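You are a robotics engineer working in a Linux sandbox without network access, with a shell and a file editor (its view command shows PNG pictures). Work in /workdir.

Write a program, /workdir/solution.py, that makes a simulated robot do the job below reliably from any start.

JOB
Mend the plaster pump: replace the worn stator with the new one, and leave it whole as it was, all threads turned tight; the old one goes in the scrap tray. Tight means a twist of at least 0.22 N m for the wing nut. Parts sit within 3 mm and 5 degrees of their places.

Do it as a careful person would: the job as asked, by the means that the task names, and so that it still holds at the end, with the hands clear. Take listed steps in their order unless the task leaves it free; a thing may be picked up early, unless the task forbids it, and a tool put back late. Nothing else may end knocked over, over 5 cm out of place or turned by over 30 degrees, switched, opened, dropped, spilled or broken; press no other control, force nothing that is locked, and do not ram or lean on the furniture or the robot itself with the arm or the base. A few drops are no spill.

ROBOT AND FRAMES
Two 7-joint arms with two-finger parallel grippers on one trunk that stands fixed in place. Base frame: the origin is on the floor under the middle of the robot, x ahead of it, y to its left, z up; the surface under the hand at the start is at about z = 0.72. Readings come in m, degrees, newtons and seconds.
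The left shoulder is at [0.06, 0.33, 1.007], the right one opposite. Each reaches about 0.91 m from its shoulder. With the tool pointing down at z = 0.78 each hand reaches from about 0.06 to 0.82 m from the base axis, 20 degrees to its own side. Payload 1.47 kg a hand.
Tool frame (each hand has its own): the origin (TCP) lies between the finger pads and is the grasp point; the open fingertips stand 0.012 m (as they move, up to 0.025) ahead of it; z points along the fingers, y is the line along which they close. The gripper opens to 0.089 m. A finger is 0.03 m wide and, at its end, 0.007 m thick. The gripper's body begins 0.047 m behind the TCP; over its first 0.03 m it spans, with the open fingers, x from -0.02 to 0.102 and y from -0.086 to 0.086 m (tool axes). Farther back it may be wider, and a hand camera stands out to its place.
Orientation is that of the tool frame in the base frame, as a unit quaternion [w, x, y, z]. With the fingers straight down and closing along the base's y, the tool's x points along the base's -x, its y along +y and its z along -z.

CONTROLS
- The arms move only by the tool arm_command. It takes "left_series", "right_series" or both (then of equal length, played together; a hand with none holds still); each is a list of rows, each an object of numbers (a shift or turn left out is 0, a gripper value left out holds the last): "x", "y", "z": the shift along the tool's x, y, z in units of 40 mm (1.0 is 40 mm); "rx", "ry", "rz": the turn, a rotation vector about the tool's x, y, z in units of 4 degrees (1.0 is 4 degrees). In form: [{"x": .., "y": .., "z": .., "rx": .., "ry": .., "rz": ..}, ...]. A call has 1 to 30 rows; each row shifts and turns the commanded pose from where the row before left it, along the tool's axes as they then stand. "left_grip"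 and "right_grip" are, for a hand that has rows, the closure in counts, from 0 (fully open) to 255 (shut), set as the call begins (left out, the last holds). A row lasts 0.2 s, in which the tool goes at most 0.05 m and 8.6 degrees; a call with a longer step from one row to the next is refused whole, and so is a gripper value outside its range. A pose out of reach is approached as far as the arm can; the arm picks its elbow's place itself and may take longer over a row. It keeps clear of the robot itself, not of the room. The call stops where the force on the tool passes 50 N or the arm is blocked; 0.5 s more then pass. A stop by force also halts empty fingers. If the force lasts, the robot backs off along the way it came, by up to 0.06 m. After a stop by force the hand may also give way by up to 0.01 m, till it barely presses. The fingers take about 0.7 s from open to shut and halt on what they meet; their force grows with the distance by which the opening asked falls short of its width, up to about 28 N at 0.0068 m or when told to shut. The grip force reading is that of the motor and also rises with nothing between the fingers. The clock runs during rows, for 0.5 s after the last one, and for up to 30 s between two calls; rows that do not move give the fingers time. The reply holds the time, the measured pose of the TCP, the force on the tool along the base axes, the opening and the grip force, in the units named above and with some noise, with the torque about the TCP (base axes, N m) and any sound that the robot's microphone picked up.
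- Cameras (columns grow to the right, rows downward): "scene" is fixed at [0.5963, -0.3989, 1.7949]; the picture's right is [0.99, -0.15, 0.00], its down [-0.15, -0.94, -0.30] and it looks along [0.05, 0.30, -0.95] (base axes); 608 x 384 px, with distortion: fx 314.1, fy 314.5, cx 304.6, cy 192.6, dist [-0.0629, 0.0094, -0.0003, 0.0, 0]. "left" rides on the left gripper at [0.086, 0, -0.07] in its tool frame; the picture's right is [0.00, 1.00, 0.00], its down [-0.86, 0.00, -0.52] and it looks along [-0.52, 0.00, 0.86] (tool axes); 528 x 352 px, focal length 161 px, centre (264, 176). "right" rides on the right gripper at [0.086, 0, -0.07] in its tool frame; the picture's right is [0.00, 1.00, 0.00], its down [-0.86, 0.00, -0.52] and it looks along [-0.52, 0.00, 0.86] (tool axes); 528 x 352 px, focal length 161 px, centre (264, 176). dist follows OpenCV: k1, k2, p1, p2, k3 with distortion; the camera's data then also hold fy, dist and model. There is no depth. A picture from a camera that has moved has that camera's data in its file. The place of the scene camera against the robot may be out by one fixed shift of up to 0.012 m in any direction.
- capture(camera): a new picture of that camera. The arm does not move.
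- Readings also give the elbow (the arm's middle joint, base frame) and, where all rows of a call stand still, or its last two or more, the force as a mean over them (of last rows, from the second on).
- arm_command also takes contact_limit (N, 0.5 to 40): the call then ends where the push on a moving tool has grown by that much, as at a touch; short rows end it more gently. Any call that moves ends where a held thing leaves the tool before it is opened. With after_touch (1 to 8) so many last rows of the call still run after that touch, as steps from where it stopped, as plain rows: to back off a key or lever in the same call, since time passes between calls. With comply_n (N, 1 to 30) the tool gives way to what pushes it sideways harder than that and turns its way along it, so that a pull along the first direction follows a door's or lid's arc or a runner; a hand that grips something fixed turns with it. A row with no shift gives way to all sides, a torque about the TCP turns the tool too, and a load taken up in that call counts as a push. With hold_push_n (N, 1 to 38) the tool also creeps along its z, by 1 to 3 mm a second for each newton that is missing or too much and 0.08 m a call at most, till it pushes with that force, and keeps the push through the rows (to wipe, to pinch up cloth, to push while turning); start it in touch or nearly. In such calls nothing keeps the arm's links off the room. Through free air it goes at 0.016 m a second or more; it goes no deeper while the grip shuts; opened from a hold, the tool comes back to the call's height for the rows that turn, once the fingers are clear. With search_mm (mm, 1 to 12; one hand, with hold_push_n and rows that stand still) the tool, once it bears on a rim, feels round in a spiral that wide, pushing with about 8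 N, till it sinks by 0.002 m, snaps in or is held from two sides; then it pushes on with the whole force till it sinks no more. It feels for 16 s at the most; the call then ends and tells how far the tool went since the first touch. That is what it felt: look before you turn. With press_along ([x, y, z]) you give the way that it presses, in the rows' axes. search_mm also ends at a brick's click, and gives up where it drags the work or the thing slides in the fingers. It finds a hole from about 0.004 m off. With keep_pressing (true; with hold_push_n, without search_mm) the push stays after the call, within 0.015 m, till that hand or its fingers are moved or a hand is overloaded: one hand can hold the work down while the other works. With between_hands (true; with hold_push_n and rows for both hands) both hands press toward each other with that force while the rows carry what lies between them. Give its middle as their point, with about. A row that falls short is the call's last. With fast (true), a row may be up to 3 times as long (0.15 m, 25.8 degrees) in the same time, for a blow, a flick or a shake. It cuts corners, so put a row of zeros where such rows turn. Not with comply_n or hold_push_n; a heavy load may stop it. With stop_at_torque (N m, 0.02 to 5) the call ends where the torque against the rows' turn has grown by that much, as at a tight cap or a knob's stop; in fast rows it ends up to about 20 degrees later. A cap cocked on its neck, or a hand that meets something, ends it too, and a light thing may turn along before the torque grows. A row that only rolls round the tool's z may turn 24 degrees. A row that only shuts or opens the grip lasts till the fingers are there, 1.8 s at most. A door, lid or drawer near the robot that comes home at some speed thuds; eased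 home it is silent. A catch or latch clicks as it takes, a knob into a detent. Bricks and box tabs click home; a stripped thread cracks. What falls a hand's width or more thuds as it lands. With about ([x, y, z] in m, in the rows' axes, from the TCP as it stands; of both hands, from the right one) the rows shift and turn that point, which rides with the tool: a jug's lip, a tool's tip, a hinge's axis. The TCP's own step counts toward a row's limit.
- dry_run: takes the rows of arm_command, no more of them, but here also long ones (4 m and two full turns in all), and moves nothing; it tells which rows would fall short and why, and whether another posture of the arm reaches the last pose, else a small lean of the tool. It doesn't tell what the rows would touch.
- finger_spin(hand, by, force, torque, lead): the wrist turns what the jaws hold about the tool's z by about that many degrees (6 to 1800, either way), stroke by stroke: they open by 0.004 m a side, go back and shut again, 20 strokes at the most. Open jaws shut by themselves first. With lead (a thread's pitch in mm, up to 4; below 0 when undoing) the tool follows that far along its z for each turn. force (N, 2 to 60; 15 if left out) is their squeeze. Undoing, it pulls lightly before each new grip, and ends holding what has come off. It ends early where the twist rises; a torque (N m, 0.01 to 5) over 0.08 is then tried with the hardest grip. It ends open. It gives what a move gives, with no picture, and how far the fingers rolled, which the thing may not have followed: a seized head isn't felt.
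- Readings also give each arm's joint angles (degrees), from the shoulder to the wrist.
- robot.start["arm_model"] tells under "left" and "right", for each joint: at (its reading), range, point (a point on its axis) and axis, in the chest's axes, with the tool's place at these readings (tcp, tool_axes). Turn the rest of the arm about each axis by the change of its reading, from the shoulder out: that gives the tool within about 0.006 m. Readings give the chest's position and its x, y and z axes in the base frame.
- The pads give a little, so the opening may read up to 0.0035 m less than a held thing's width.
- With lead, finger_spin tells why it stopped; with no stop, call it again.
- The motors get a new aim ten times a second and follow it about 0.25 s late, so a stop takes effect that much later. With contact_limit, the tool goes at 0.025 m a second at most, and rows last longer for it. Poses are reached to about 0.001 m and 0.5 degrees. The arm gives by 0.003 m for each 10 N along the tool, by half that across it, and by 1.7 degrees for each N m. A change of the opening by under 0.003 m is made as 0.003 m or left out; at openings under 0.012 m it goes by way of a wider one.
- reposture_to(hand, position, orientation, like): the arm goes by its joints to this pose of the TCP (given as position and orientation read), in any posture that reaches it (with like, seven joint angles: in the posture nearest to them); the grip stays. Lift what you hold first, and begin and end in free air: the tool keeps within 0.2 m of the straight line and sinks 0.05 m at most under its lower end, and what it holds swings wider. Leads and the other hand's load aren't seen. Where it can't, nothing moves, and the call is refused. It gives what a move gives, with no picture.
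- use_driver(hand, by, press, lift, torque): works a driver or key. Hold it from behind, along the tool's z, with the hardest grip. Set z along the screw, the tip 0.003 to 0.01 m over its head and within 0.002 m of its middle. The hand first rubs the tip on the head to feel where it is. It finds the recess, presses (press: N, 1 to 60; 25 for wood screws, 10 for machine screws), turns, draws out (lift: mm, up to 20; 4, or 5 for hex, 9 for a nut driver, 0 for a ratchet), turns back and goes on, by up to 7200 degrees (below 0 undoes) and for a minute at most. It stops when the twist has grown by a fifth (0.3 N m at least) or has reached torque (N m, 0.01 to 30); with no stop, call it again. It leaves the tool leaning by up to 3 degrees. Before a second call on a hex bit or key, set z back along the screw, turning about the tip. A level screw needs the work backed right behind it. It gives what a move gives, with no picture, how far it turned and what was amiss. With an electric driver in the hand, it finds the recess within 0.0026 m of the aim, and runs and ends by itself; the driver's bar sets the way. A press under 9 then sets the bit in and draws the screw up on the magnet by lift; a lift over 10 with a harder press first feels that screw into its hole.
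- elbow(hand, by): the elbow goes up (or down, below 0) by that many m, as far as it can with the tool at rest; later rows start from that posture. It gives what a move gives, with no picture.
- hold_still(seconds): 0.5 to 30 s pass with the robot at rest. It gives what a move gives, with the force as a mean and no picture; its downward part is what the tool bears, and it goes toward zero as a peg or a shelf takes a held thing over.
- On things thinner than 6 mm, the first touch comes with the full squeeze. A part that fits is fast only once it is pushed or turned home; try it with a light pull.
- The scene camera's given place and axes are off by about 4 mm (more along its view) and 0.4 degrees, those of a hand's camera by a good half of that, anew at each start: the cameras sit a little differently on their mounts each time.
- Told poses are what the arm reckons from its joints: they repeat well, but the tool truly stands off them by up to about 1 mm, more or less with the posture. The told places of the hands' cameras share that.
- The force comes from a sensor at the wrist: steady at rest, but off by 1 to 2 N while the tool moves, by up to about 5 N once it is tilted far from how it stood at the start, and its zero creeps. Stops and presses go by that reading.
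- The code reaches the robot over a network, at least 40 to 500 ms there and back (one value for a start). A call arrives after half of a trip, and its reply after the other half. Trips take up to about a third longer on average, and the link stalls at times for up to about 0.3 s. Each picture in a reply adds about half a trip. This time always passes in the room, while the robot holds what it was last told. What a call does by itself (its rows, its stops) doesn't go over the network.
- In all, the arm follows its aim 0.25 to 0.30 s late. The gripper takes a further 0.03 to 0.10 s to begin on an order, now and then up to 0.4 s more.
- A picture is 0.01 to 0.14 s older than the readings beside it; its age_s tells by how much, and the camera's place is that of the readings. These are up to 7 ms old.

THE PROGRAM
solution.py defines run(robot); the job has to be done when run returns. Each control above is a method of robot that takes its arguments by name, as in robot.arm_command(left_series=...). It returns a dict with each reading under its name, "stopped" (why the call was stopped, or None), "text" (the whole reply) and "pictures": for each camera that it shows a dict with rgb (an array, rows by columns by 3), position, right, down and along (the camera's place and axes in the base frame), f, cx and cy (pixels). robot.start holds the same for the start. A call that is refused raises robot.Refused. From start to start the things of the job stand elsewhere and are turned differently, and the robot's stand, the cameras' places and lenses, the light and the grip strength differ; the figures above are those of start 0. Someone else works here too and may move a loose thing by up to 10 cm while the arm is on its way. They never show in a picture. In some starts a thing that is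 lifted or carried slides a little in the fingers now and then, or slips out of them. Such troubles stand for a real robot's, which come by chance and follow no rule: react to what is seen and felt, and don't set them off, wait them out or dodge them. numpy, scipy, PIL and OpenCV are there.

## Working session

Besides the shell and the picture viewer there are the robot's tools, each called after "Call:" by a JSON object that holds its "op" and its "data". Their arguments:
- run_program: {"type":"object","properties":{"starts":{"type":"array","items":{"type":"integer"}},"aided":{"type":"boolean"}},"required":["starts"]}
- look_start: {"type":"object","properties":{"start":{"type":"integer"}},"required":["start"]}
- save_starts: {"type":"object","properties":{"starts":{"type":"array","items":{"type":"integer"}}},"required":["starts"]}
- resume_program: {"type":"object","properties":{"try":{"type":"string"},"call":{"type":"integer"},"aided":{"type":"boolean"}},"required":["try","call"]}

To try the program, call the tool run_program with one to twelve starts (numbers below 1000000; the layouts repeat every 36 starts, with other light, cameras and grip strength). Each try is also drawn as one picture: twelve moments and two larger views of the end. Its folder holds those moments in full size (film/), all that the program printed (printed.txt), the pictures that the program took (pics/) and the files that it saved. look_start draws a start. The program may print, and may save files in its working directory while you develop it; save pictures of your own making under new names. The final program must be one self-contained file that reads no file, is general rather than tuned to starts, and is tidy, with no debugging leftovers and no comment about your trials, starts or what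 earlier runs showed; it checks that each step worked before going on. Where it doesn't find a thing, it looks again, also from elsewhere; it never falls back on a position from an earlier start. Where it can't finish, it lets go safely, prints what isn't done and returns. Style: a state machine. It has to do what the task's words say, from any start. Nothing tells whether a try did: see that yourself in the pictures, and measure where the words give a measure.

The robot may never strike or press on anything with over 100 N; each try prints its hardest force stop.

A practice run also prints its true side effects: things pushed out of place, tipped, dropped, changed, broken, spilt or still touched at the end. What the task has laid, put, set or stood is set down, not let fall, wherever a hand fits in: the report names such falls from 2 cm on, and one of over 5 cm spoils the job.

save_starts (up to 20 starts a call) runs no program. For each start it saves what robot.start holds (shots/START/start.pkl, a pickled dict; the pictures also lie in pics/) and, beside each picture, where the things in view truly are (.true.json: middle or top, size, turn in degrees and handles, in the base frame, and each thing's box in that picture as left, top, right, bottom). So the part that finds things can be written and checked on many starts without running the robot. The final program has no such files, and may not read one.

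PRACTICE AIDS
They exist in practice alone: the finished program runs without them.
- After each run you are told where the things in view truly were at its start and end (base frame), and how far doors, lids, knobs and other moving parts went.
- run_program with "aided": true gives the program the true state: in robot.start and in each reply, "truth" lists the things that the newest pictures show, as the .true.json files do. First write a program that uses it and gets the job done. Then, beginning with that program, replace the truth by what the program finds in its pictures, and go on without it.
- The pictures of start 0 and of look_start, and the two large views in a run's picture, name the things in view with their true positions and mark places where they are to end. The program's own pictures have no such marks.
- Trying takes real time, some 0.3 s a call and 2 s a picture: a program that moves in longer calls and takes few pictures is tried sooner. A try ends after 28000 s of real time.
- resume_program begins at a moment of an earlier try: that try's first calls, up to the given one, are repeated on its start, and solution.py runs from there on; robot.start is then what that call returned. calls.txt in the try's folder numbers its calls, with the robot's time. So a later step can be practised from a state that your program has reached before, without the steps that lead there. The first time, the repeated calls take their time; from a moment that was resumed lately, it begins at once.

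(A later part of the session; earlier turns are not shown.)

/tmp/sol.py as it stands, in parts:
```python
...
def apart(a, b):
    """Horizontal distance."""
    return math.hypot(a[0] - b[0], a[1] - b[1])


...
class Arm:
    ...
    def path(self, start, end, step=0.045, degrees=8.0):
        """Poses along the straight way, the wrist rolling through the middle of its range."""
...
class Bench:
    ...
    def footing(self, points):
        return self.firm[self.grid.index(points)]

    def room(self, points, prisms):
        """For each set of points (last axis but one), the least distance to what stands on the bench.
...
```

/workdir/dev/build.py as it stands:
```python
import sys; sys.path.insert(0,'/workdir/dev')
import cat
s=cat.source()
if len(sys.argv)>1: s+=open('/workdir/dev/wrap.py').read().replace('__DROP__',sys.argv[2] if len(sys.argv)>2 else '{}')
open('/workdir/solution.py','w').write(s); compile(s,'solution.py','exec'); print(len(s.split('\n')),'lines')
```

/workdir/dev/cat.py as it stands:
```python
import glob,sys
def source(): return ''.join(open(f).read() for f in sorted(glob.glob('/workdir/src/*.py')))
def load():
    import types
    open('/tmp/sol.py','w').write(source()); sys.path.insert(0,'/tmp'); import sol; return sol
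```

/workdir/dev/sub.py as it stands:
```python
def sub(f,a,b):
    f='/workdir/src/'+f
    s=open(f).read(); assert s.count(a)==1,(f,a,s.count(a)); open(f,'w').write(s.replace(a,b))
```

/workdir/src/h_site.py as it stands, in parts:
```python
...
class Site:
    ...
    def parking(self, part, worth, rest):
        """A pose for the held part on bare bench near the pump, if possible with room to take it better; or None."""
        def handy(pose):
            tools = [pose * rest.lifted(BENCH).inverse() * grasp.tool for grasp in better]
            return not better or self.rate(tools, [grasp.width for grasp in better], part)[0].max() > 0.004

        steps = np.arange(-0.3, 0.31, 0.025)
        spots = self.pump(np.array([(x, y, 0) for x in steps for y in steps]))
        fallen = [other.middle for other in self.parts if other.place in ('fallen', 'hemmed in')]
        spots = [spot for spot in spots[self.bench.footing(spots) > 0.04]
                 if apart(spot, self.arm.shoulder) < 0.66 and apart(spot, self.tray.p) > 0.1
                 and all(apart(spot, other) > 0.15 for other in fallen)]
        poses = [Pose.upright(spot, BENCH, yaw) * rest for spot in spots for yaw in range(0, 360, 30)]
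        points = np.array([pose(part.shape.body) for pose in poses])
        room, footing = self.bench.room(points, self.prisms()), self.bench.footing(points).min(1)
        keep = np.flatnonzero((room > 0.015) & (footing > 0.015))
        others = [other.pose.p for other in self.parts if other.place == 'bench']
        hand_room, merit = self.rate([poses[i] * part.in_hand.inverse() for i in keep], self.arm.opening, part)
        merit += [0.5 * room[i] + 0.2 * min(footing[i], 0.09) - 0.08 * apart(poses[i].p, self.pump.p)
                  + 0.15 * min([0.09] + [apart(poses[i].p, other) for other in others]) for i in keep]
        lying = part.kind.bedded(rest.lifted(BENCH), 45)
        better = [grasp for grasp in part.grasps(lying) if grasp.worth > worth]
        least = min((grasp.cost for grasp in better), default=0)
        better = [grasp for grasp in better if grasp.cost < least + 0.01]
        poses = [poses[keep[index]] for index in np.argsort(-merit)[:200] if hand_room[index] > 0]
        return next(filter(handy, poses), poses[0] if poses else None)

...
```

```bash
cd /workdir; cat src/i_job.py
```

```text
# ---------------------------------------------------------------- the job

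class Job:
    """The state machine: each state does one step, checks it and returns the next state."""

    SNUG, TIGHT = 0.12, 0.34        # N m
    MOST_TROUBLES, MOST_STEPS = 24, 240

    def __init__(self, robot):
        self.robot = robot
        self.arms = {hand: Arm(robot, hand) for hand in ('left', 'right')}
        self.arm = self.site = None
        self.views = [View(picture, None if camera == 'scene' else FULL_OPENING)
                      for camera, picture in robot.start['pictures'].items()]

    def run(self):
        state, troubles = self.find_pump, 0
        for _ in range(self.MOST_STEPS):
            try:
                state = state()
                if not state:
                    return
            except (Trouble, self.robot.Refused) as trouble:
                print(f'{state.__name__}: {trouble}')
                troubles += 1
                if isinstance(trouble, Impasse) or troubles > self.MOST_TROUBLES:
                    break
                if not self.site or not self.site.bench:
                    state = self.find_pump
                else:
                    state = self.unwind if isinstance(trouble, OutOfReach) else self.recover
        with contextlib.suppress(Trouble, self.robot.Refused):
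            self.give_up()

    # -- getting to know the place

    def overview(self, arm, point):
        """Three views all round from high over a point."""
        arm.home(at_height(arm.within(point, 0.28, 0.56), 1.07))
        views = [arm.look()]
        for degrees in (-120, 240):
            arm.roll(degrees)
            views.append(arm.look())
        return views

    def find_pump(self):
        for guess in pump_candidates(self.views):
            arm, idle = (self.arms[hand] for hand in ('left', 'right')[::1 if guess.p[1] > 0 else -1])
            idle.stow()
            views = self.overview(arm, guess.p)
            pump = fit_pump(views, guess, arm.mount)
            if pump:
                self.arm, self.views, self.site = arm, views, Site(arm, pump)
                return self.survey
            arm.mount[:] = 0
        for arm in self.arms.values():
            arm.stow()
        self.views = [View(self.robot.capture(camera='scene')['pictures']['scene'])]
        for arm in self.arms.values():
            self.views += self.overview(arm, np.array([0.55, 0.3 * arm.side, BENCH]))
            arm.stow()
        raise Trouble('the pump was not found')

    def survey(self):
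        """Close views of the pump: its exact pose, its wings, and what stands round it."""
        arm, rough = self.arm, self.site.pump
        arm.move(tool_pose(at_height(rough.p, 0.955), arm.azimuth(rough.p) + 120))
        close = [arm.look()]
        for _ in range(2):
            arm.roll(-120)
            close.append(arm.look())
        views = self.views + close
        pump = refine(PUMP, rough, views, mount=arm.mount, reaches=(4, 3, 2.5, 2, 1.5, 1.5))[0]
        site = self.site = Site(arm, pump)
        for nut in site.nuts:
            site.read_wings(nut, close)
        site.tray = find_tray([view.mask(site.prisms()) for view in views], pump.p, 0.35)
        spots = NEW_STATOR.spots(views, [], NEW_STATOR.grid(pump.p, 0.35), BENCH, site.prisms())
        fits = [fit for _, spot in spots for fit in NEW_STATOR.fits(views, spot, NEW_STATOR.rests[:1], site.prisms())]
        loose = [prism for nut in site.nuts for prism in NUT.placed(nut.pose)]
        if fits:
            site.new.pose = Pose.upright(max(fits, key=lambda fit: fit[0])[1](STATOR.middle), BENCH)
            site.new.place = 'bench'
            loose += STATOR.placed(site.new.pose)
        site.bench = Bench(views, pump.p, site.prisms(), loose)
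        return self.choose

    def choose(self):
        """The next step, from where the parts are."""
        site = self.site
        if self.arm.contorted:
            with contextlib.suppress(Trouble, self.robot.Refused):
                self.arm.stow()
        if not site.tray:
            return self.locate_tray
        if site.at('astray'):
            return self.look_for_part
        if site.at('fallen'):
            return self.stand_up
        if site.worn.place == 'pump':
            if any(nut.place == 'pump' for nut in site.nuts):
                return self.unscrew_nut
            if site.flange.place == 'pump':
                return self.lift_flange
        if site.worn.place != 'tray':
            return self.scrap_stator
        if site.at('hemmed in'):
            return self.stand_up
        if site.new.place != 'pump':
            return self.fit_stator
        if site.flange.place != 'pump':
            return self.fit_flange
        if any(nut.place == 'pump' and not nut.down for nut in site.nuts):
            return self.run_nut_down
        if any(nut.place != 'pump' for nut in site.nuts):
            return self.start_nut
        if not all(nut.tight for nut in site.nuts):
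            return self.tighten
        return self.inspect

    def locate_tray(self):
        site = self.site
        for point in site.pump([(-0.2, 0, 0), (0, -0.2, 0), (0.2, 0, 0)]):
            site.tray = find_tray([view.mask(site.prisms()) for view in site.scan(point)], point, 0.35)
            if site.tray:
                return self.choose
        raise Impasse('the scrap tray is not to be found')

    # -- taking the pump apart

    def unscrew_nut(self):
        site, arm = self.site, self.arm
        nut = next(nut for nut in site.nuts if nut.place == 'pump')
        site.close_in(nut)
        limit = nut.turned + 2 * THREAD
        while nut.turned < limit:
            site.screw(nut, 180, 8 if nut.turned < 45 else 22.5)
            if nut.turned > THREAD:
                grasp, arm.carried = arm.aim, arm.opening
                nut.hold(arm.pose)
                if not arm.tug():
                    site.park(nut)
                    return self.choose
                nut.place = 'pump'
                arm.move(grasp, 0.002)
        raise Trouble('the nut does not come off')

    def lift_flange(self):
        self.site.pick(self.site.flange)
        self.site.park(self.site.flange)
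        return self.choose

    def scrap_stator(self):
        site, arm, worn = self.site, self.arm, self.site.worn
        site.pick(worn)
        rest = site.rest_for(worn)[1]
        for _ in range(3):
            spots = [site.tray((x, y, 0)) for x in (-0.018, 0, 0.018) for y in (-0.018, 0, 0.018)]
            poses = [Pose.upright(spot, TRAY_FLOOR, yaw) * rest for spot in spots for yaw in range(0, 360, 15)]
            merit = site.rate([pose * worn.in_hand.inverse() for pose in poses], arm.opening, worn)[1]
            pose = poses[np.argmax(merit - [0.3 * apart(pose(STATOR.middle), site.tray.p) for pose in poses])]
            site.travel(pose.lifted(0.1) * worn.in_hand.inverse(), exactly=False)
            if not site.update_tray([arm.look().mask(STATOR.placed(arm.pose * worn.in_hand))]):
                break
        site.put_down(worn, pose, 'tray')
        if worn.place != 'tray' or not WORN_STATOR.confirm([arm.look()], pose, site.prisms(worn)):
            worn.pose = site.search(worn, site.scan(pose.p), pose.p, 0.2) or pose
            worn.place = 'tray' if site.in_tray(worn) else 'bench'
        return self.choose

    # -- putting it together

    def fit(self, part, height, push, reach_mm):
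        if self.site.pick(part) and self.site.over_seat(part, height):
            self.site.push_home(part, push, reach_mm)
        else:
            self.site.park(part)
        return self.choose

    def fit_stator(self):
        return self.fit(self.site.new, 0.105, 8, 5)

    def fit_flange(self):
        return self.fit(self.site.flange, 0.035, 6, 3)

    def start_nut(self):
        """Set a nut on its rod, give it half a turn and pull to feel that the thread has it."""
        site, arm = self.site, self.arm
        nut = next(nut for nut in site.nuts if nut.place != 'pump')
        if not site.pick(nut):
            site.park(nut)
            return self.choose
        rod = at_height(nut.seat.p, ROD_TOP)
        site.travel(tool_pose(rod + UP * (nut.GRIP + 0.022), arm.azimuth(rod) + 90))
        arm.feel(-0.017, 3)
        arm.wiggle_in(6, 4)
        arm.roll(-180, -PITCH / 2, per_row=8, axis=rod)
        if not arm.tug():
            raise Trouble('the nut did not take the thread')
        nut.turned = THREAD - 180
        site.let_go(nut, Pose.upright(rod, NUT_SEAT + PITCH * nut.turned / 360, heading_of(arm.aim)), 'pump')
        return self.choose

    def run_nut_down(self):
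        """The first nut stops just over its old height, so that the flange stays level; the second where it bears."""
        site, arm = self.site, self.arm
        nut = next(nut for nut in site.nuts if nut.place == 'pump' and not nut.down)
        end = -THREAD / 2 if all(other.place == 'pump' for other in site.nuts) else 60
        site.close_in(nut)
        snags = 0
        while nut.turned > end + 5:
            if site.screw(nut, max(-180, end - nut.turned), 22.5 if nut.turned > 500 else 8, stop_at_torque=self.SNUG):
                snags += 1
                if nut.turned < THREAD / 6 or nut.turned < THREAD / 3 and snags > 2:
                    break
                if snags > 4:
                    raise Trouble('the nut runs stiffly')
        nut.down = True
        site.let_go(nut, nut.pose, 'pump')
        return self.choose

    def tighten(self):
        """Both nuts in turn, twice, since each one's pull bears on the other."""
        site, arm = self.site, self.arm
        for nut in site.nuts + site.nuts:
            site.close_in(nut)
            zero = arm.twist
            for _ in range(0 if nut.tight else 12):
                if site.screw(nut, -50, 2, stop_at_torque=self.TIGHT - 0.06):
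                    break
            for _ in range(50):
                site.screw(nut, -2 if nut.tight else -3)
                turning = arm.twist
                arm.pause()
                twist = (turning + arm.twist) / 2 - zero
                if twist > self.TIGHT:
                    break
            else:
                raise Trouble('the nut does not get tight')
            print(f'nut tightened to {twist:.2f} N m')
            nut.tight = True
            site.let_go(nut, nut.pose, 'pump')
        return self.choose

    def inspect(self):
        site = self.site
        views = site.scan(site.pump.p)
        site.check_loose(views, site.pump.p, 0.4)
        if site.at('astray'):
            return self.choose
        for part in site.nuts + [site.flange]:
            fit = part.kind.settle([part.pose], views, 0.003, site.prisms(part), (0, 1, 2, 5), trust=1.0)
            if not fit or np.linalg.norm(fit[1].p - part.seat.p) > 0.003:
                print(f'the {part.name} was felt to be home, but the pictures do not confirm it')
        self.arm.stow()
        print('the pump is mended')
        return None

    # -- when things go wrong

    def unwind(self):
        """Rise clear of everything and take the posture that leaves the arm most room."""
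        arm = self.arm
        if not arm.carried:
            arm.release()
        arm.stow()
        return self.recover

    def recover(self):
        """Get the hand free and empty."""
        site, arm = self.site, self.arm
        part = site.at('hand')
        if part and arm.slipped and arm.grips:      # caught again farther up, so it hangs lower
            arm.carried = arm.opening
            part.in_hand = arm.pose.inverse() * (arm.pose * part.in_hand).lifted(-0.02)
        rise = float(np.clip(0.97 - arm.aim.p[2], 0, 0.04))
        if part and arm.grips and not arm.feel(rise, 15, 0.005):
            site.park(part)
            return self.choose
        if part:
            part.pose, part.place, part.fell = arm.pose * part.in_hand, 'astray', True
        arm.release()
        arm.back_off(rise)
        return self.choose

    def look_for_part(self):
        """Find a part that was dropped or moved, and see whether it can be used as it lies."""
        site = self.site
        part = site.at('astray')
        if part in site.nuts and part.turned < THREAD - 360:        # the thread still has it
            site.read_wings(part, site.scan(site.pump.p))
        else:
            site.find(part)
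        opening = site.worn.place == 'pump'
        on_rod = part in site.nuts and part.stands and apart(part.pose.p, part.seat.p) < 0.004
        if on_rod and (opening or part.turned < THREAD):
            part.place = 'pump'
        elif part is site.worn:     # if it fell into the tray it is still laid in properly, where the hand has room
            lay_anew = part.fell and not part.not_at and site.best_grasp(part)[1] > 0.006
            part.place = 'tray' if site.in_tray(part) and not lay_anew else 'bench'
        elif opening and site.hemmed_in(part):      # it waits till the pump is bare
            part.place = 'hemmed in'
        elif part.stands and (part.shape.lowest(part.pose) < BENCH + 0.003 or not opening):
            part.place = 'bench'
        else:
            part.place = 'fallen'
        return self.choose

    def stand_up(self):
        """Stand a fallen part on the bench, or as nearly as one grasp allows; first move what is in the way."""
        site = self.site
        part = site.at('fallen') or site.at('hemmed in')
        part = site.in_the_way(part) or part
        site.pick(part)
        site.park(part)
        return self.choose

    def give_up(self):
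        site, arm = self.site, self.arm
        if not site:
            print('not done: the pump was not found')
            return
        steps = {'worn stator in the tray': site.worn.place == 'tray', 'new stator fitted': site.new.place == 'pump',
                 'flange on': site.flange.place == 'pump', 'nuts tight': all(nut.tight for nut in site.nuts)}
        print('not done:', ', '.join(step for step, done in steps.items() if not done) or 'the last check')
        arm.carried = None
        if site.at('hand') and arm.grips:
            arm.feel(BENCH - arm.aim.p[2], step=0.005)
        arm.release()
        arm.feel(max(0.0, site.HIGH - arm.aim.p[2]), 10, 0.005)


def run(robot):
    Job(robot).run()
```

```bash
cd /workdir; python3 - <<'E'
import sys
sys.path.insert(0,'dev')
from sub import sub
sub('h_site.py',"""        merit += [0.5 * room[i] + 0.2 * min(footing[i], 0.09) - 0.08 * apart(poses[i].p, self.pump.p)
                  + 0.15 * min([0.09] + [apart(poses[i].p, other) for other in others]) for i in keep]
""","""        merit += [0.5 * room[i] + 0.2 * min(footing[i], 0.09)
                  + np.interp(apart(poses[i].p, self.pump.p), (0, 0.145, 0.45), (-0.06, 0, -0.025))
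                  + 0.15 * min([0.09] + [apart(poses[i].p, other) for other in others]) for i in keep]
""")
E
python3 dev/build.py dev; cat dev/t_plan.py; ls runs | tail -30
```

```text
2026 lines
from t_search import *
import copy
def mk(run,n):
    s=site_of(run,n); s.bench=bench_of(run)
    class R: pass
    r=R(); r.start=pickle.load(open(f'/workdir/runs/{run}/start.pkl','rb')); s.arm=S.Arm(r,'left' if s.pump.p[1]>0 else 'right'); return s
def do(s,part,tag='',steps=4):
    for _ in range(steps):
        t0=time.time(); s.failed=[]
        try: g=s.best_grasp(part)[0]
        except S.Trouble as e: print(tag,part.name,e); return
        room=s.rate([g.tool],[g.width],part)[0][0]; ih=g.tool.inverse()*part.pose
        txt='%s %s tilt %.0f: w %.3f worth %.2f lean %.0f roll %.0f room %.0f tcp %s'%(tag,part.name,np.degrees(np.arccos(np.clip(part.pose.R[2,2],-1,1))),g.width,g.worth,g.tool.lean,s.arm.roll_of(g.tool),room*1e3,(ih.inverse().p*1e3).round().astype(int))
        if g.worth==S.READY and _>0: print(txt,'%.1fs'%(time.time()-t0)); return
        part.hold(g.tool); s.arm.opening=g.width; p=None
        while part.most_lean>0 and not p:
            w,rest=s.rest_for(part); p=s.parking(part,w,rest)
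            if not p: part.most_lean-=15; txt+=' (less lean)'
        if not p: print(txt,'NO ROOM'); return
        tool=p*part.in_hand.inverse()
        print(txt,'-> %.2f at'%w,np.round(s.pump.inverse()(p.p),2)[:2],'tilt %.0f lean %.0f side %.0f roll %.0f %.1fs'%(np.degrees(np.arccos(np.clip(p.R[2,2],-1,1))),tool.lean,np.degrees(np.arcsin(tool.R[2,1])),s.arm.roll_of(tool),time.time()-t0),flush=True)
        part.pose=part.kind.bedded(p,45); part.place='bench'
        if g.worth==S.READY: return
if __name__=='__main__':
    for run in sys.argv[1:]:
        s=mk(run,[n for n,w in pics(run) if not w.startswith(('find_pump','survey'))][0])
        for part in s.nuts+[s.flange,s.worn]: part.place='pump'; part.pose=part.seat if part not in s.nuts else part.seat*S.Pose((0,0,0),S.turn('z',40))
        for part in s.nuts+[s.flange,s.worn,s.new]: do(s,part,'nominal')
        s.worn.place='astray'
        for part,rots in ((s.nuts[0],[S.turn('x',90),S.turn('x',180)]),(s.flange,[S.turn('x',111),S.turn('x',180)]),(s.new,[S.turn('y',90)]),(s.worn,[S.turn('y',90)])):
            for rot in rots:
                for yaw in (0,100,220):
                    s2=copy.deepcopy(s); p2=s2.parts[s.parts.index(part)]
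                    p2.pose=S.Pose.upright(part.middle,0.72,yaw)*part.shape.resting(rot); p2.place='astray'; do(s2,p2,'y%d'%yaw,1 if part is s.worn else 6)
027_start131
027_start132
027_start133
027_start134
027_start135
028_start129
028_start132
028_start133
028_start135
028_start136
028_start137
028_start138
028_start139
028_start140
028_start141
028_start142
028_start143
029_start143
029_start144
029_start145
029_start146
029_start147
029_start148
029_start149
029_start150
029_start151
029_start152
029_start153
029_start154
030_start152
```

```bash
cd /workdir/dev; export OMP_NUM_THREADS=1; (timeout 500 python3 t_plan.py 029_start144 > /tmp/p1.txt 2>&1 & timeout 500 python3 t_plan.py 029_start149 > /tmp/p2.txt 2>&1; wait); cut -c1-170 /tmp/p1.txt | head -50; grep nominal /tmp/p2.txt | cut -c1-170
```

```text
nominal wing nut tilt 0: w 0.004 worth 4.00 lean 0 roll -28 room 16 tcp [ 0  0 38] -> 3.00 at [ 0.   -0.15] tilt 0 lean 0 side 0 roll -10 1.0s
nominal wing nut tilt 0: w 0.004 worth 4.00 lean 0 roll -18 room 16 tcp [ 0  0 38] -> 3.00 at [-0.15  0.03] tilt 0 lean 0 side 0 roll -32 0.8s
nominal flange tilt 0: w 0.062 worth 4.00 lean 0 roll -63 room 24 tcp [ 0  0 23] -> 3.00 at [ 0.08 -0.23] tilt 0 lean 0 side 0 roll -27 0.5s
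nominal worn stator tilt 0: w 0.050 worth 4.00 lean 0 roll -33 room 22 tcp [ 0  0 85] -> 3.00 at [-0.07 -0.12] tilt 0 lean 0 side 0 roll -18 0.9s
nominal new stator tilt 0: w 0.050 worth 4.00 lean 0 roll -0 room 21 tcp [ 0  0 85] -> 3.00 at [ 0.1  -0.12] tilt 0 lean 0 side 0 roll -3 0.9s
y0 wing nut tilt 90: w 0.039 worth 3.00 lean 0 roll -99 room 17 tcp [ 0 16 16] -> 3.00 at [ 0.05 -0.15] tilt 25 lean 65 side 0 roll -66 0.5s
y0 wing nut tilt 0: w 0.004 worth 4.00 lean 0 roll -155 room -1 tcp [ 0  0 38] 0.0s
y100 wing nut tilt 90: w 0.039 worth 3.00 lean 0 roll 0 room 15 tcp [ 0 16 16] -> 3.00 at [ 0.05 -0.15] tilt 25 lean 65 side -0 roll -66 0.5s
y100 wing nut tilt 0: w 0.004 worth 4.00 lean 0 roll -155 room -1 tcp [ 0  0 38] 0.0s
y220 wing nut tilt 90: w 0.039 worth 3.00 lean 45 roll -60 room 24 tcp [ 0 20 20] -> 3.00 at [-0.07 -0.17] tilt 20 lean 25 side -0 roll -15 0.6s
y220 wing nut tilt 0: w 0.004 worth 4.00 lean 0 roll 74 room 40 tcp [ 0  0 38] 0.0s
y0 wing nut tilt 180: w 0.039 worth 1.00 lean 15 roll -99 room 27 tcp [ 0  5 -5] -> 1.00 at [-0.07 -0.13] tilt 145 lean 50 side 0 roll 72 0.6s
y0 wing nut tilt 120: w 0.039 worth 2.00 lean 15 roll 72 room 20 tcp [ 0 16  0] -> 2.00 at [-0.07 -0.13] tilt 95 lean 10 side 0 roll 72 0.6s
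y0 wing nut tilt 90: w 0.039 worth 3.00 lean 0 roll 70 room 22 tcp [-4 16 16] -> 3.00 at [-0.03 -0.27] tilt 25 lean 65 side -0 roll -109 0.5s
y0 wing nut tilt 0: w 0.004 worth 4.00 lean 0 roll -32 room 16 tcp [ 0  0 38] 0.0s
y100 wing nut tilt 180: w 0.017 worth 1.00 lean 15 roll 90 room 30 tcp [  5   0 -12] -> 1.00 at [ 0.02 -0.15] tilt 138 lean 40 side 40 roll 42 0.6s
y100 wing nut tilt 120: w 0.039 worth 2.00 lean 0 roll 145 room 5 tcp [ 0 16  6] -> 2.00 at [-0.04 -0.14] tilt 105 lean 15 side 0 roll -15 0.6s
y100 wing nut tilt 120: w 0.039 worth 2.00 lean 0 roll -15 room 33 tcp [ 0 16  6] -> 2.00 at [-0.04 -0.14] tilt 105 lean 15 side 0 roll -15 0.7s
y100 wing nut tilt 120: w 0.039 worth 2.00 lean 0 roll -15 room 33 tcp [ 0 16  6] -> 2.00 at [-0.04 -0.14] tilt 105 lean 15 side 0 roll -15 0.7s
y100 wing nut tilt 120: w 0.039 worth 2.00 lean 0 roll -15 room 33 tcp [ 0 16  6] -> 2.00 at [-0.04 -0.14] tilt 105 lean 15 side 0 roll -15 0.6s
y100 wing nut tilt 120: w 0.039 worth 2.00 lean 0 roll -15 room 33 tcp [ 0 16  6] -> 2.00 at [-0.04 -0.14] tilt 105 lean 15 side 0 roll -15 0.6s
y220 wing nut tilt 180: w 0.039 worth 1.00 lean 30 roll -60 room 23 tcp [ 0  0 -6] -> 1.00 at [-0.02 -0.15] tilt 145 lean 5 side 0 roll -12 0.7s
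y220 wing nut tilt 120: w 0.039 worth 2.00 lean 0 roll -12 room 21 tcp [ 0 16  6] -> 2.00 at [-0.04 -0.14] tilt 105 lean 15 side 0 roll -15 0.6s
y220 wing nut tilt 120: w 0.039 worth 2.00 lean 0 roll -15 room 33 tcp [ 0 16  6] -> 2.00 at [-0.04 -0.14] tilt 105 lean 15 side 0 roll -15 0.6s
y220 wing nut tilt 120: w 0.039 worth 2.00 lean 0 roll -15 room 33 tcp [ 0 16  6] -> 2.00 at [-0.04 -0.14] tilt 105 lean 15 side 0 roll -15 0.6s
y220 wing nut tilt 120: w 0.039 worth 2.00 lean 0 roll -15 room 33 tcp [ 0 16  6] -> 2.00 at [-0.04 -0.14] tilt 105 lean 15 side 0 roll -15 0.6s
y220 wing nut tilt 120: w 0.039 worth 2.00 lean 0 roll -15 room 33 tcp [ 0 16  6] -> 2.00 at [-0.04 -0.14] tilt 105 lean 15 side 0 roll -15 0.7s
y0 flange tilt 111: w 0.032 worth 3.00 lean 51 roll 106 room 15 tcp [ 7 14 40] -> 3.00 at [-0.09 -0.16] tilt 34 lean 35 side -0 roll 73 0.5s
y0 flange tilt 0: w 0.062 worth 4.00 lean 0 roll 14 room 17 tcp [ 0  0 23] 0.1s
y100 flange tilt 111: w 0.032 worth 3.00 lean 33 roll 7 room -3 tcp [-4 13 37] -> 3.00 at [-0.06 -0.16] tilt 32 lean 50 side -0 roll 89 0.5s
y100 flange tilt 0: w 0.062 worth 4.00 lean 0 roll -17 room 15 tcp [ 0  0 23] 0.1s
y220 flange tilt 111: w 0.032 worth 3.00 lean 55 roll -49 room 23 tcp [ 0 15 43] -> 3.00 at [-0.08 -0.17] tilt 21 lean 35 side 0 roll 103 0.5s
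y220 flange tilt 0: w 0.062 worth 4.00 lean 0 roll 14 room 17 tcp [ 0  0 23] 0.1s
y0 flange tilt 180: w 0.062 worth 2.00 lean 0 roll 3 room 19 tcp [ 0  0 -5] -> 2.00 at [-0.07 -0.23] tilt 140 lean 40 side 40 roll 49 0.5s
y0 flange tilt 111: w 0.032 worth 3.00 lean 33 roll -43 room 25 tcp [-4 13 37] -> 3.00 at [-0.06 -0.16] tilt 32 lean 50 side -0 roll 89 0.5s
y0 flange tilt 0: w 0.062 worth 4.00 lean 0 roll -17 room 15 tcp [ 0  0 23] 0.1s
y100 flange tilt 180: w 0.062 worth 2.00 lean 15 roll -77 room 20 tcp [-4  0 -5] -> 2.00 at [-0.06 -0.24] tilt 139 lean 40 side 40 roll 56 0.5s
y100 flange tilt 111: w 0.032 worth 3.00 lean 40 roll -35 room 20 tcp [  7 -13  36] -> 3.00 at [-0.09 -0.15] tilt 34 lean 50 side 0 roll -48 0.5s
y100 flange tilt 0: w 0.062 worth 4.00 lean 0 roll 13 room 13 tcp [ 0  0 23] 0.1s
y220 flange tilt 180: w 0.062 worth 2.00 lean 0 roll 43 room 19 tcp [ 0  0 -5] -> 2.00 at [-0.07 -0.23] tilt 140 lean 40 side 40 roll 49 0.4s
y220 flange tilt 111: w 0.032 worth 3.00 lean 33 roll -43 room 25 tcp [  4 -13  37] -> 3.00 at [-0.06 -0.15] tilt 32 lean 50 side 0 roll -60 0.5s
y220 flange tilt 0: w 0.062 worth 4.00 lean 15 roll 16 room 5 tcp [ 5  0 25] 0.1s
y0 new stator tilt 90: w 0.050 worth 2.00 lean 0 roll -3 room 17 tcp [ 0  0 50] -> 2.00 at [-0.24  0.04] tilt 90 lean 0 side -0 roll -37 0.6s
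y0 new stator tilt 90: w 0.050 worth 3.00 lean 30 roll -38 room 16 tcp [-4  0 23] -> 3.00 at [ 0.1  -0.12] tilt 0 lean 60 side -0 roll 117 0.7s
y0 new stator tilt 0: w 0.050 worth 4.00 lean 0 roll -3 room 40 tcp [ 0  0 85] 0.2s
y100 new stator tilt 90: w 0.050 worth 3.00 lean 33 roll -86 room 17 tcp [-9  1 77] -> 3.00 at [-0.07 -0.13] tilt 0 lean 60 side 0 roll -63 0.7s
y100 new stator tilt 0: w 0.050 worth 4.00 lean 0 roll -18 room 30 tcp [ 0  0 85] 0.2s
y220 new stator tilt 90: w 0.050 worth 3.00 lean 30 roll 39 room 16 tcp [-4  0 77] -> 3.00 at [ 0.1  -0.12] tilt 0 lean 60 side 0 roll 117 0.8s
y220 new stator tilt 0: w 0.050 worth 4.00 lean 0 roll -3 room 40 tcp [ 0  0 85] 0.2s
y0 worn stator tilt 90: w 0.050 worth 3.00 lean 0 roll -19 room 14 tcp [ 0  0 50] -> 3.00 at [-0.24  0.03] tilt 90 lean 0 side -0 roll -9 0.6s
nominal wing nut tilt 0: w 0.004 worth 4.00 lean 0 roll -27 room 16 tcp [ 0  0 38] -> 3.00 at [ 0.   -0.15] tilt 0 lean 0 side 0 roll -10 1.1s
nominal wing nut tilt 0: w 0.004 worth 4.00 lean 0 roll -18 room 16 tcp [ 0  0 38] -> 3.00 at [-0.15 -0.05] tilt 0 lean 0 side 0 roll 0 1.0s
nominal flange tilt 0: w 0.062 worth 4.00 lean 0 roll -63 room 24 tcp [ 0  0 23] -> 3.00 at [-0.1  -0.17] tilt 0 lean 0 side 0 roll 11 0.6s
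nominal worn stator tilt 0: w 0.050 worth 4.00 lean 0 roll -33 room 22 tcp [ 0  0 85] -> 3.00 at [ 0.05 -0.22] tilt 0 lean 0 side 0 roll 1 1.0s
nominal new stator tilt 0: w 0.050 worth 4.00 lean 0 roll 3 room 33 tcp [ 0  0 85] -> 3.00 at [ 0.1  -0.12] tilt 0 lean 0 side 0 roll -3 1.1s
```

```bash
cd /workdir; cat dev/wrap.py; cat dev/lg.sh; grep -h "tilt\|found" runs/029_start150/log.txt | head -20
```

```text
# ======== development wrapper ========
import pickle as _pk, time as _time, traceback as _tb, sys as _sys
_real_run = run
DROP = __DROP__; MAXDROP = 2
class _Spy:
    def __init__(s, r):
        s.r = r; s.start = r.start; s.Refused = r.Refused; s.n = 0; s.log = open('log.txt', 'w'); s.pics = 0; s.clock = 0; s.dropped = set(); s.recs = []
    def _who(s):
        f = _sys._getframe(2); names = []
        while f:
            if f.f_code.co_name not in ('run', '_command', 'follow', '<module>', 'call', 'move'): names.append(f.f_code.co_name)
            if f.f_code.co_name == 'run': break
            f = f.f_back
        return '/'.join(names[::-1])
    def inject(s, name, k, who):
        site = s.job.site
        if not DROP or name != 'arm_command' or not who.endswith('travel') or not site or not site.at('hand') or 'stand_up' in who: return
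        key = [x for x in k if x.endswith('_series')][0]; rows = k[key]; part = site.at('hand'); tag = (id(part), site.worn.place == 'tray')
        if len(rows) < 9 or tag in s.dropped or len(s.dropped) >= MAXDROP: return
        rng = np.random.default_rng(int(abs(site.pump.p[0]) * 1e7) % 100000 + s.n)
        if rng.random() > DROP.get(part.name, 0): return
        s.dropped.add(tag); cut = int(rng.integers(2, len(rows) - 2)); g = key[:-6] + 'grip'
        amp = float(rng.choice([0.2, 1.0])); wob = dict(ry=amp * float(rng.uniform(-2, 2)), rx=amp * float(rng.uniform(-1, 1)))
        s.r.arm_command(**{key: rows[:cut] + [wob]})
        s.r.arm_command(**{key: rows[cut:cut + 2], g: 0 if s.opening > 0.03 else 150})
        s.r.arm_command(**{key: [dict(z=-0.3, ry=-wob['ry'], rx=-wob['rx'])]})
        rep = s.r.arm_command(**{key: [{}] * 2, g: 255}); rep = dict(rep, stopped='INJECTED DROP'); print('inject', part.name, cut, len(rows))
        return rep
    def __getattr__(s, name):
        def call(**k):
            s.n += 1; who = s._who()
            rep = s.inject(name, k, who) or getattr(s.r, name)(**k)
            if name == 'capture':
                s.pics += 1
                pic = {c: dict(p, rgb=cv2.imencode('.png', np.asarray(p['rgb']))[1]) for c, p in rep['pictures'].items()}
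                _pk.dump({'pictures': pic, 'truth': rep.get('truth'), 'who': who, 'opening': s.opening, 'site': s.job.site and dict(pump=(s.job.site.pump.p, s.job.site.pump.R), tray=s.job.site.tray and (s.job.site.tray.p, s.job.site.tray.R), parts=[(p.place, p.pose.p, p.pose.R, p.in_hand and (p.in_hand.p, p.in_hand.R)) for p in s.job.site.parts]), 'mount': s.job.arms.get(k['camera'], s.job.arms['left']).mount.copy()}, open('p%03d.pkl' % s.n, 'wb'))
                print(s.n, who, 'PIC', file=s.log)
            else:
                h = k.get('hand') or ('left' if 'left_series' in k else 'right')
                if h + '_position' in rep:
                    s.clock = rep['clock']; s.opening = rep[h + '_opening']
                    w, x, y, z = rep[h + '_orientation']; P = Pose(rep[h + '_position'], Rotation.from_quat([x, y, z, w]).as_matrix())
                    ex = [l for l in rep['text'].split('\n') if l and not l.startswith(('clock', 'left_', 'right_', 'chest', 'stopped')) and 'allow a turn' not in l]
                    print(s.n, 't%.0f' % s.clock, who, 'r%d' % len(k.get(h + '_series', [])), rep[h + '_position'], 'h%.1f l%.0f' % (wrap(heading_of(P)), P.lean), 'F', rep[h + '_ft_force'], 'T%.2f' % rep[h + '_torque'][2], 'o%.4f' % s.opening,
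                          'J', [round(j) for j in rep[h + '_joint angles']], (rep.get('stopped') or '')[:170], ex or '', file=s.log)
                    s.recs.append((s.n, s.clock, who, P.p, P.R, s.opening, rep.get('truth')))
            T = {}
            for t in rep.get('truth') or []:
                if t['name'] in ('wing nut', 'outlet flange', 'worn stator', 'new stator', 'worm scrap'): T.setdefault(t['name'][:5], []).append((t.get('centre') or t.get('top'), t.get('yaw'), t.get('tilt')))
            ch = {k2: v for k2, v in T.items() if s.T.get(k2) != v}; s.T.update(T)
            if ch: print('      #', ch, file=s.log)
            s.log.flush()
            return rep
        return call
def run(robot):
    spy = _Spy(robot); spy.T = {}; spy.opening = 0.0888; t0 = _time.time()
    _pk.dump(robot.start, open('start.pkl', 'wb'))
    job = spy.job = Job(spy)
    import builtins
    real_bg = Site.best_grasp; shifted = []
    def bg(site, part):
        rng = np.random.default_rng(int(abs(site.pump.p[0]) * 1e7) % 100000 + spy.n)
        if part.place == 'bench' and not shifted and rng.random() < DROP.get('shift', 0):
            a = rng.uniform(0, 6.28); d = rng.uniform(0.02, 0.1); shifted.append(1)
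            part.pose = part.pose.shifted(np.array([np.cos(a) * d, np.sin(a) * d, 0])); print('inject shift', part.name, round(d, 3))
        return real_bg(site, part)
    Site.best_grasp = bg
    def say(*a):
        builtins.print('[%d t%.0f]' % (spy.n, spy.clock), *a); builtins.print('!!!', *a, file=spy.log)
    globals()['print'] = lambda *a, **k: builtins.print(*a, **k) if k else say(*a)
    try:
        job.run()
    except Exception:
        builtins.print(_tb.format_exc()[-900:])
    _pk.dump(spy.recs, open('recs.pkl', 'wb'))
    builtins.print('calls', spy.n, 'pics', spy.pics, 'clock', spy.clock, 'real %.0f' % (_time.time() - t0))
#!/bin/bash
# lg.sh run from to
awk -v a=$2 -v b=$3 '/^[0-9]/{n=$1} n>=a&&n<=b' /workdir/runs/$1/log.txt | sed -E 's/stopped in row ([0-9]+) \([a-z]+ hand\): (.{25}).*/STOP\1 \2/; s/hover_over/ho/; s/close_in/ci/; s/travel/tr/; s/, /,/g' | if [ -z "$4" ]; then sed 's/J \[[^]]*\]//'; else cat; fi | cut -c1-230
```

Call:
{"op": "run_program", "data": {"starts": []}}

```text
refused: 1 to 12 whole numbers below 1000000
```

```bash
cd /workdir; python3 dev/build.py dev "{'wing nut':0.45,'new stator':0.4,'worn stator':0.3,'flange':0.4,'shift':0.1}"
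```

```text
2026 lines
```

Call:
{"op": "run_program", "data": {"starts": [144,145,148,149,153,154,155,156], "aided": true}}

```text
start 144: the program ran to its end; ended at 952 s after 365 calls; force stops 0; side effects: none; picture: runs/031_start144/film.png
truly, at the start (base frame, m): new stator middle [0.683, -0.327, 0.77], turned -128.0 degrees; outlet flange middle [0.658, -0.141, 0.869], turned -45.0 degrees; wing nut middle [0.617, -0.1, 0.867], turned -45.0 degrees; wing nut middle [0.699, -0.182, 0.867], turned -45.0 degrees; worn stator middle [0.658, -0.141, 0.796], turned -45.0 degrees; worm scrap top [0.427, -0.076, 0.724], turned -58.0 degrees; scrap tray middle [0.427, -0.076, 0.737], turned -58.0 degrees
truly, at the end (base frame, m): new stator middle [0.659, -0.141, 0.796], turned -144.0 degrees; outlet flange middle [0.659, -0.142, 0.869], turned -45.0 degrees; wing nut middle [0.617, -0.1, 0.867], turned 85.0 degrees; wing nut middle [0.699, -0.182, 0.867], turned -122.0 degrees; worn stator middle [0.426, -0.076, 0.774], turned 0.0 degrees; worm scrap top [0.427, -0.076, 0.724], turned -58.0 degrees; caulking gun trigger middle [0.405, 0.616, 0.845], turned to -0.0 degrees (shut 0.0, open 24.0)
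truly, parts that move: caulking gun trigger turns from 0 (shut) to 24 (open) degrees: -0 at the start, -0 to -0 on the way, -0 at the end
[84 t250] inject wing nut 17 25
[84 t259] unscrew_nut: the part slipped out of the fingers
[240 t635] inject wing nut 2 19
[240 t640] start_nut: the part slipped out of the fingers
[320 t877] nut tightened to 0.39 N m
[329 t893] nut tightened to 0.46 N m
[338 t908] nut tightened to 0.44 N m
[347 t923] nut tightened to 0.51 N m
[359 t952] the pump is mended
calls 359 pics 32 clock 951.8 real 1502

start 145: the program ran to its end; ended at 866 s after 356 calls; force stops 0; side effects: none; picture: runs/031_start145/film.png
truly, at the start (base frame, m): new stator middle [0.843, -0.153, 0.77], turned 152.0 degrees; outlet flange middle [0.658, -0.212, 0.869], turned -45.0 degrees; wing nut middle [0.617, -0.171, 0.867], turned -45.0 degrees; wing nut middle [0.699, -0.253, 0.867], turned -45.0 degrees; worn stator middle [0.658, -0.212, 0.796], turned -45.0 degrees; worm scrap top [0.496, -0.067, 0.724], turned -51.0 degrees; scrap tray middle [0.496, -0.067, 0.737], turned -51.0 degrees
truly, at the end (base frame, m): new stator middle [0.657, -0.211, 0.796], turned 105.0 degrees; outlet flange middle [0.657, -0.211, 0.869], turned -46.0 degrees; wing nut middle [0.617, -0.171, 0.867], turned -104.0 degrees; wing nut middle [0.699, -0.253, 0.867], turned 52.0 degrees; worn stator middle [0.496, -0.065, 0.774], turned -2.0 degrees; worm scrap top [0.496, -0.067, 0.724], turned -51.0 degrees; caulking gun trigger middle [0.405, 0.545, 0.845], turned to -0.0 degrees (shut 0.0, open 24.0); caulking gun middle [0.465, 0.521, 0.846], turned -45.0 degrees
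truly, parts that move: caulking gun trigger turns from 0 (shut) to 24 (open) degrees: -0 at the start, -0 to -0 on the way, -0 at the end
[47 t122] inject wing nut 12 25
[47 t129] unscrew_nut: the part slipped out of the fingers
[88 t268] inject wing nut 21 24
[88 t277] unscrew_nut: the part slipped out of the fingers
[310 t797] nut tightened to 0.38 N m
[320 t813] nut tightened to 0.49 N m
[329 t827] nut tightened to 0.45 N m
[338 t840] nut tightened to 0.53 N m
[350 t866] the pump is mended
calls 350 pics 32 clock 865.8 real 1418

start 148: the program ran to its end; ended at 856 s after 374 calls; force stops 0; side effects: worm worn was dropped, not set down; picture: runs/031_start148/film.png
truly, at the start (base frame, m): new stator middle [0.805, -0.195, 0.77], turned -66.0 degrees; outlet flange middle [0.658, -0.141, 0.869], turned -45.0 degrees; wing nut middle [0.617, -0.1, 0.867], turned -45.0 degrees; wing nut middle [0.699, -0.182, 0.867], turned -45.0 degrees; worn stator middle [0.658, -0.141, 0.796], turned -45.0 degrees; worm scrap top [0.494, -0.013, 0.724], turned -20.0 degrees; scrap tray middle [0.494, -0.013, 0.737], turned -20.0 degrees
truly, at the end (base frame, m): new stator middle [0.658, -0.14, 0.796], turned -126.0 degrees; outlet flange middle [0.658, -0.141, 0.869], turned -45.0 degrees; wing nut middle [0.617, -0.1, 0.867], turned 82.0 degrees; wing nut middle [0.699, -0.182, 0.867], turned -124.0 degrees; worn stator middle [0.491, -0.032, 0.774], turned -78.0 degrees; worm scrap top [0.493, -0.03, 0.724], turned -24.0 degrees; caulking gun trigger middle [0.405, 0.616, 0.845], turned to -0.0 degrees (shut 0.0, open 24.0)
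truly, parts that move: caulking gun trigger turns from 0 (shut) to 24 (open) degrees: -0 at the start, -0 to -0 on the way, -0 at the end
[84 t230] inject wing nut 21 25
[84 t239] unscrew_nut: the part slipped out of the fingers
[134 t349] inject worn stator 12 17
[134 t356] scrap_stator: the part slipped out of the fingers
[329 t789] nut tightened to 0.41 N m
[339 t804] nut tightened to 0.55 N m
[348 t818] nut tightened to 0.40 N m
[356 t830] nut tightened to 0.58 N m
[368 t856] the pump is mended
calls 368 pics 32 clock 855.6 real 1348

start 149: the program ran to its end; ended at 1135 s after 449 calls; force stops 0; side effects: none; picture: runs/031_start149/film.png
truly, at the start (base frame, m): new stator middle [0.637, -0.359, 0.77], turned 125.0 degrees; outlet flange middle [0.658, -0.141, 0.869], turned -45.0 degrees; wing nut middle [0.617, -0.1, 0.867], turned -45.0 degrees; wing nut middle [0.699, -0.182, 0.867], turned -45.0 degrees; worn stator middle [0.658, -0.141, 0.796], turned -45.0 degrees; worm scrap top [0.615, 0.089, 0.724], turned -18.0 degrees; scrap tray middle [0.615, 0.089, 0.737], turned -18.0 degrees
truly, at the end (base frame, m): new stator middle [0.658, -0.141, 0.796], turned 111.0 degrees; outlet flange middle [0.658, -0.141, 0.869], turned -45.0 degrees; wing nut middle [0.617, -0.1, 0.867], turned -97.0 degrees; wing nut middle [0.699, -0.182, 0.867], turned 58.0 degrees; worn stator middle [0.593, 0.08, 0.774], turned 12.0 degrees; worm scrap top [0.615, 0.089, 0.724], turned -18.0 degrees; caulking gun trigger middle [0.405, 0.616, 0.845], turned to -0.0 degrees (shut 0.0, open 24.0)
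truly, parts that move: caulking gun trigger turns from 0 (shut) to 24 (open) degrees: -0 at the start, -0 to -0 on the way, -0 at the end
[47 t122] inject wing nut 17 25
[47 t132] unscrew_nut: the part slipped out of the fingers
[65 t189] stand_up: the part slipped in the fingers
[66 t191] recover: the part slipped out of the fingers
[88 t263] stand_up: the part slipped in the fingers
[93 t272] recover: the part slipped out of the fingers
[207 t584] inject worn stator 2 22
[207 t589] scrap_stator: the part slipped out of the fingers
[322 t837] inject shift wing nut 0.072
[325 t849] start_nut: the wing nut is not where it was
[404 t1068] nut tightened to 0.36 N m
[413 t1082] nut tightened to 0.47 N m
[422 t1096] nut tightened to 0.41 N m
[431 t1109] nut tightened to 0.48 N m
[443 t1135] the pump is mended
calls 443 pics 48 clock 1135.3 real 1788

start 153: the program ran to its end; ended at 1074 s after 394 calls; force stops 0; side effects: none; picture: runs/031_start153/film.png
truly, at the start (base frame, m): new stator middle [0.644, -0.305, 0.77], turned -59.0 degrees; outlet flange middle [0.658, -0.141, 0.869], turned -45.0 degrees; wing nut middle [0.617, -0.1, 0.867], turned -45.0 degrees; wing nut middle [0.699, -0.182, 0.867], turned -45.0 degrees; worn stator middle [0.658, -0.141, 0.796], turned -45.0 degrees; worm scrap top [0.567, 0.05, 0.724], turned -64.0 degrees; scrap tray middle [0.567, 0.05, 0.737], turned -64.0 degrees
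truly, at the end (base frame, m): new stator middle [0.657, -0.141, 0.796], turned -75.0 degrees; outlet flange middle [0.659, -0.141, 0.869], turned 135.0 degrees; wing nut middle [0.617, -0.1, 0.867], turned -95.0 degrees; wing nut middle [0.699, -0.182, 0.867], turned 55.0 degrees; worn stator middle [0.566, 0.053, 0.774], turned 17.0 degrees; worm scrap top [0.567, 0.05, 0.724], turned -64.0 degrees; caulking gun trigger middle [0.405, 0.616, 0.845], turned to -0.0 degrees (shut 0.0, open 24.0)
truly, parts that move: caulking gun trigger turns from 0 (shut) to 24 (open) degrees: -0 at the start, -0 to -0 on the way, -0 at the end
[47 t133] unscrew_nut: the part slipped out of the fingers
[74 t240] stand_up: the part slipped out of the fingers
[130 t418] inject flange 8 23
[130 t426] lift_flange: the part slipped out of the fingers
[155 t519] inject worn stator 5 18
[155 t526] scrap_stator: the part slipped out of the fingers
[349 t1000] nut tightened to 0.38 N m
[359 t1017] nut tightened to 0.48 N m
[367 t1031] nut tightened to 0.42 N m
[376 t1046] nut tightened to 0.57 N m
[388 t1074] the pump is mended
calls 388 pics 43 clock 1074.1 real 1635

start 154: the program ran to its end; ended at 1114 s after 424 calls; force stops 0; side effects: none; picture: runs/031_start154/film.png
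truly, at the start (base frame, m): new stator middle [0.655, -0.388, 0.77], turned -46.0 degrees; outlet flange middle [0.658, -0.212, 0.869], turned -45.0 degrees; wing nut middle [0.617, -0.171, 0.867], turned -45.0 degrees; wing nut middle [0.699, -0.253, 0.867], turned -45.0 degrees; worn stator middle [0.658, -0.212, 0.796], turned -45.0 degrees; worm scrap top [0.522, -0.064, 0.724], turned -43.0 degrees; scrap tray middle [0.522, -0.064, 0.737], turned -43.0 degrees
truly, at the end (base frame, m): new stator middle [0.658, -0.212, 0.796], turned -61.0 degrees; outlet flange middle [0.657, -0.211, 0.869], turned -46.0 degrees; wing nut middle [0.617, -0.171, 0.867], turned 85.0 degrees; wing nut middle [0.699, -0.253, 0.867], turned -131.0 degrees; worn stator middle [0.522, -0.061, 0.774], turned 0.0 degrees; worm scrap top [0.522, -0.064, 0.724], turned -43.0 degrees; caulking gun trigger middle [0.405, 0.545, 0.845], turned to -0.0 degrees (shut 0.0, open 24.0); caulking gun middle [0.465, 0.521, 0.846], turned -45.0 degrees
truly, parts that move: caulking gun trigger turns from 0 (shut) to 24 (open) degrees: -0 at the start, -0 to -0 on the way, -0 at the end
[83 t231] inject wing nut 6 28
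[83 t238] unscrew_nut: the part slipped out of the fingers
[118 t326] inject flange 17 30
[118 t335] lift_flange: the part slipped out of the fingers
[189 t486] start_nut: the wing nut is not where it was
[265 t717] start_nut: the wing nut is not where it was
[378 t1045] nut tightened to 0.35 N m
[388 t1061] nut tightened to 0.35 N m
[397 t1075] nut tightened to 0.39 N m
[406 t1089] nut tightened to 0.55 N m
[418 t1114] the pump is mended
calls 418 pics 45 clock 1114.4 real 1669

start 155: the program ran to its end; ended at 1095 s after 453 calls; force stops 0; side effects: none; picture: runs/031_start155/film.png
truly, at the start (base frame, m): new stator middle [0.753, 0.363, 0.77], turned 8.0 degrees; outlet flange middle [0.615, 0.315, 0.869], turned 0.0 degrees; wing nut middle [0.557, 0.315, 0.867], turned 0.0 degrees; wing nut middle [0.673, 0.315, 0.867], turned 0.0 degrees; worn stator middle [0.615, 0.315, 0.796], turned 0.0 degrees; worm scrap top [0.417, 0.371, 0.724], turned -21.0 degrees; scrap tray middle [0.417, 0.371, 0.737], turned -21.0 degrees
truly, at the end (base frame, m): new stator middle [0.615, 0.315, 0.796], turned -26.0 degrees; outlet flange middle [0.616, 0.315, 0.869], turned 0.0 degrees; wing nut middle [0.557, 0.315, 0.867], turned 54.0 degrees; wing nut middle [0.673, 0.315, 0.867], turned 52.0 degrees; worn stator middle [0.414, 0.372, 0.774], turned 0.0 degrees; worm scrap top [0.417, 0.371, 0.724], turned -21.0 degrees
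[84 t235] inject wing nut 9 27
[84 t243] unscrew_nut: the part slipped out of the fingers
[154 t389] inject new stator 11 15
[154 t396] fit_stator: the part slipped out of the fingers
[219 t532] fit_flange: the part slipped in the fingers
[220 t534] recover: the part slipped out of the fingers
[407 t1028] nut tightened to 0.40 N m
[417 t1044] nut tightened to 0.39 N m
[426 t1057] nut tightened to 0.39 N m
[435 t1071] nut tightened to 0.48 N m
[447 t1095] the pump is mended
calls 447 pics 50 clock 1094.7 real 1672

start 156: the program ran to its end; ended at 960 s after 404 calls; force stops 0; side effects: worm worn was dropped, not set down; picture: runs/031_start156/film.png
truly, at the start (base frame, m): new stator middle [0.729, -0.296, 0.77], turned 105.0 degrees; outlet flange middle [0.658, -0.141, 0.869], turned -45.0 degrees; wing nut middle [0.617, -0.1, 0.867], turned -45.0 degrees; wing nut middle [0.699, -0.182, 0.867], turned -45.0 degrees; worn stator middle [0.658, -0.141, 0.796], turned -45.0 degrees; worm scrap top [0.523, -0.006, 0.724], turned -53.0 degrees
truly, at the end (base frame, m): new stator middle [0.658, -0.141, 0.796], turned 45.0 degrees; outlet flange middle [0.658, -0.141, 0.869], turned -46.0 degrees; wing nut middle [0.617, -0.1, 0.867], turned -96.0 degrees; wing nut middle [0.699, -0.182, 0.867], turned -125.0 degrees; worn stator middle [0.523, 0.017, 0.748], turned -108.0 degrees; worm scrap top [0.532, 0.003, 0.724], turned -53.0 degrees; caulking gun trigger middle [0.405, 0.616, 0.845], turned to -0.0 degrees (shut 0.0, open 24.0)
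truly, parts that move: caulking gun trigger turns from 0 (shut) to 24 (open) degrees: -0 at the start, -0 to -0 on the way, -0 at the end
[84 t226] inject wing nut 15 28
[84 t233] unscrew_nut: the part slipped out of the fingers
[118 t319] inject worn stator 14 17
[118 t326] scrap_stator: the part slipped out of the fingers
[162 t416] inject shift new stator 0.057
[164 t421] fit_stator: the new stator is not where it was
[214 t512] start_nut: the wing nut is not where it was
[354 t889] nut tightened to 0.36 N m
[364 t904] nut tightened to 0.47 N m
[377 t922] nut tightened to 0.47 N m
[386 t935] nut tightened to 0.54 N m
[398 t960] the pump is mended
calls 398 pics 41 clock 960.4 real 1484
```

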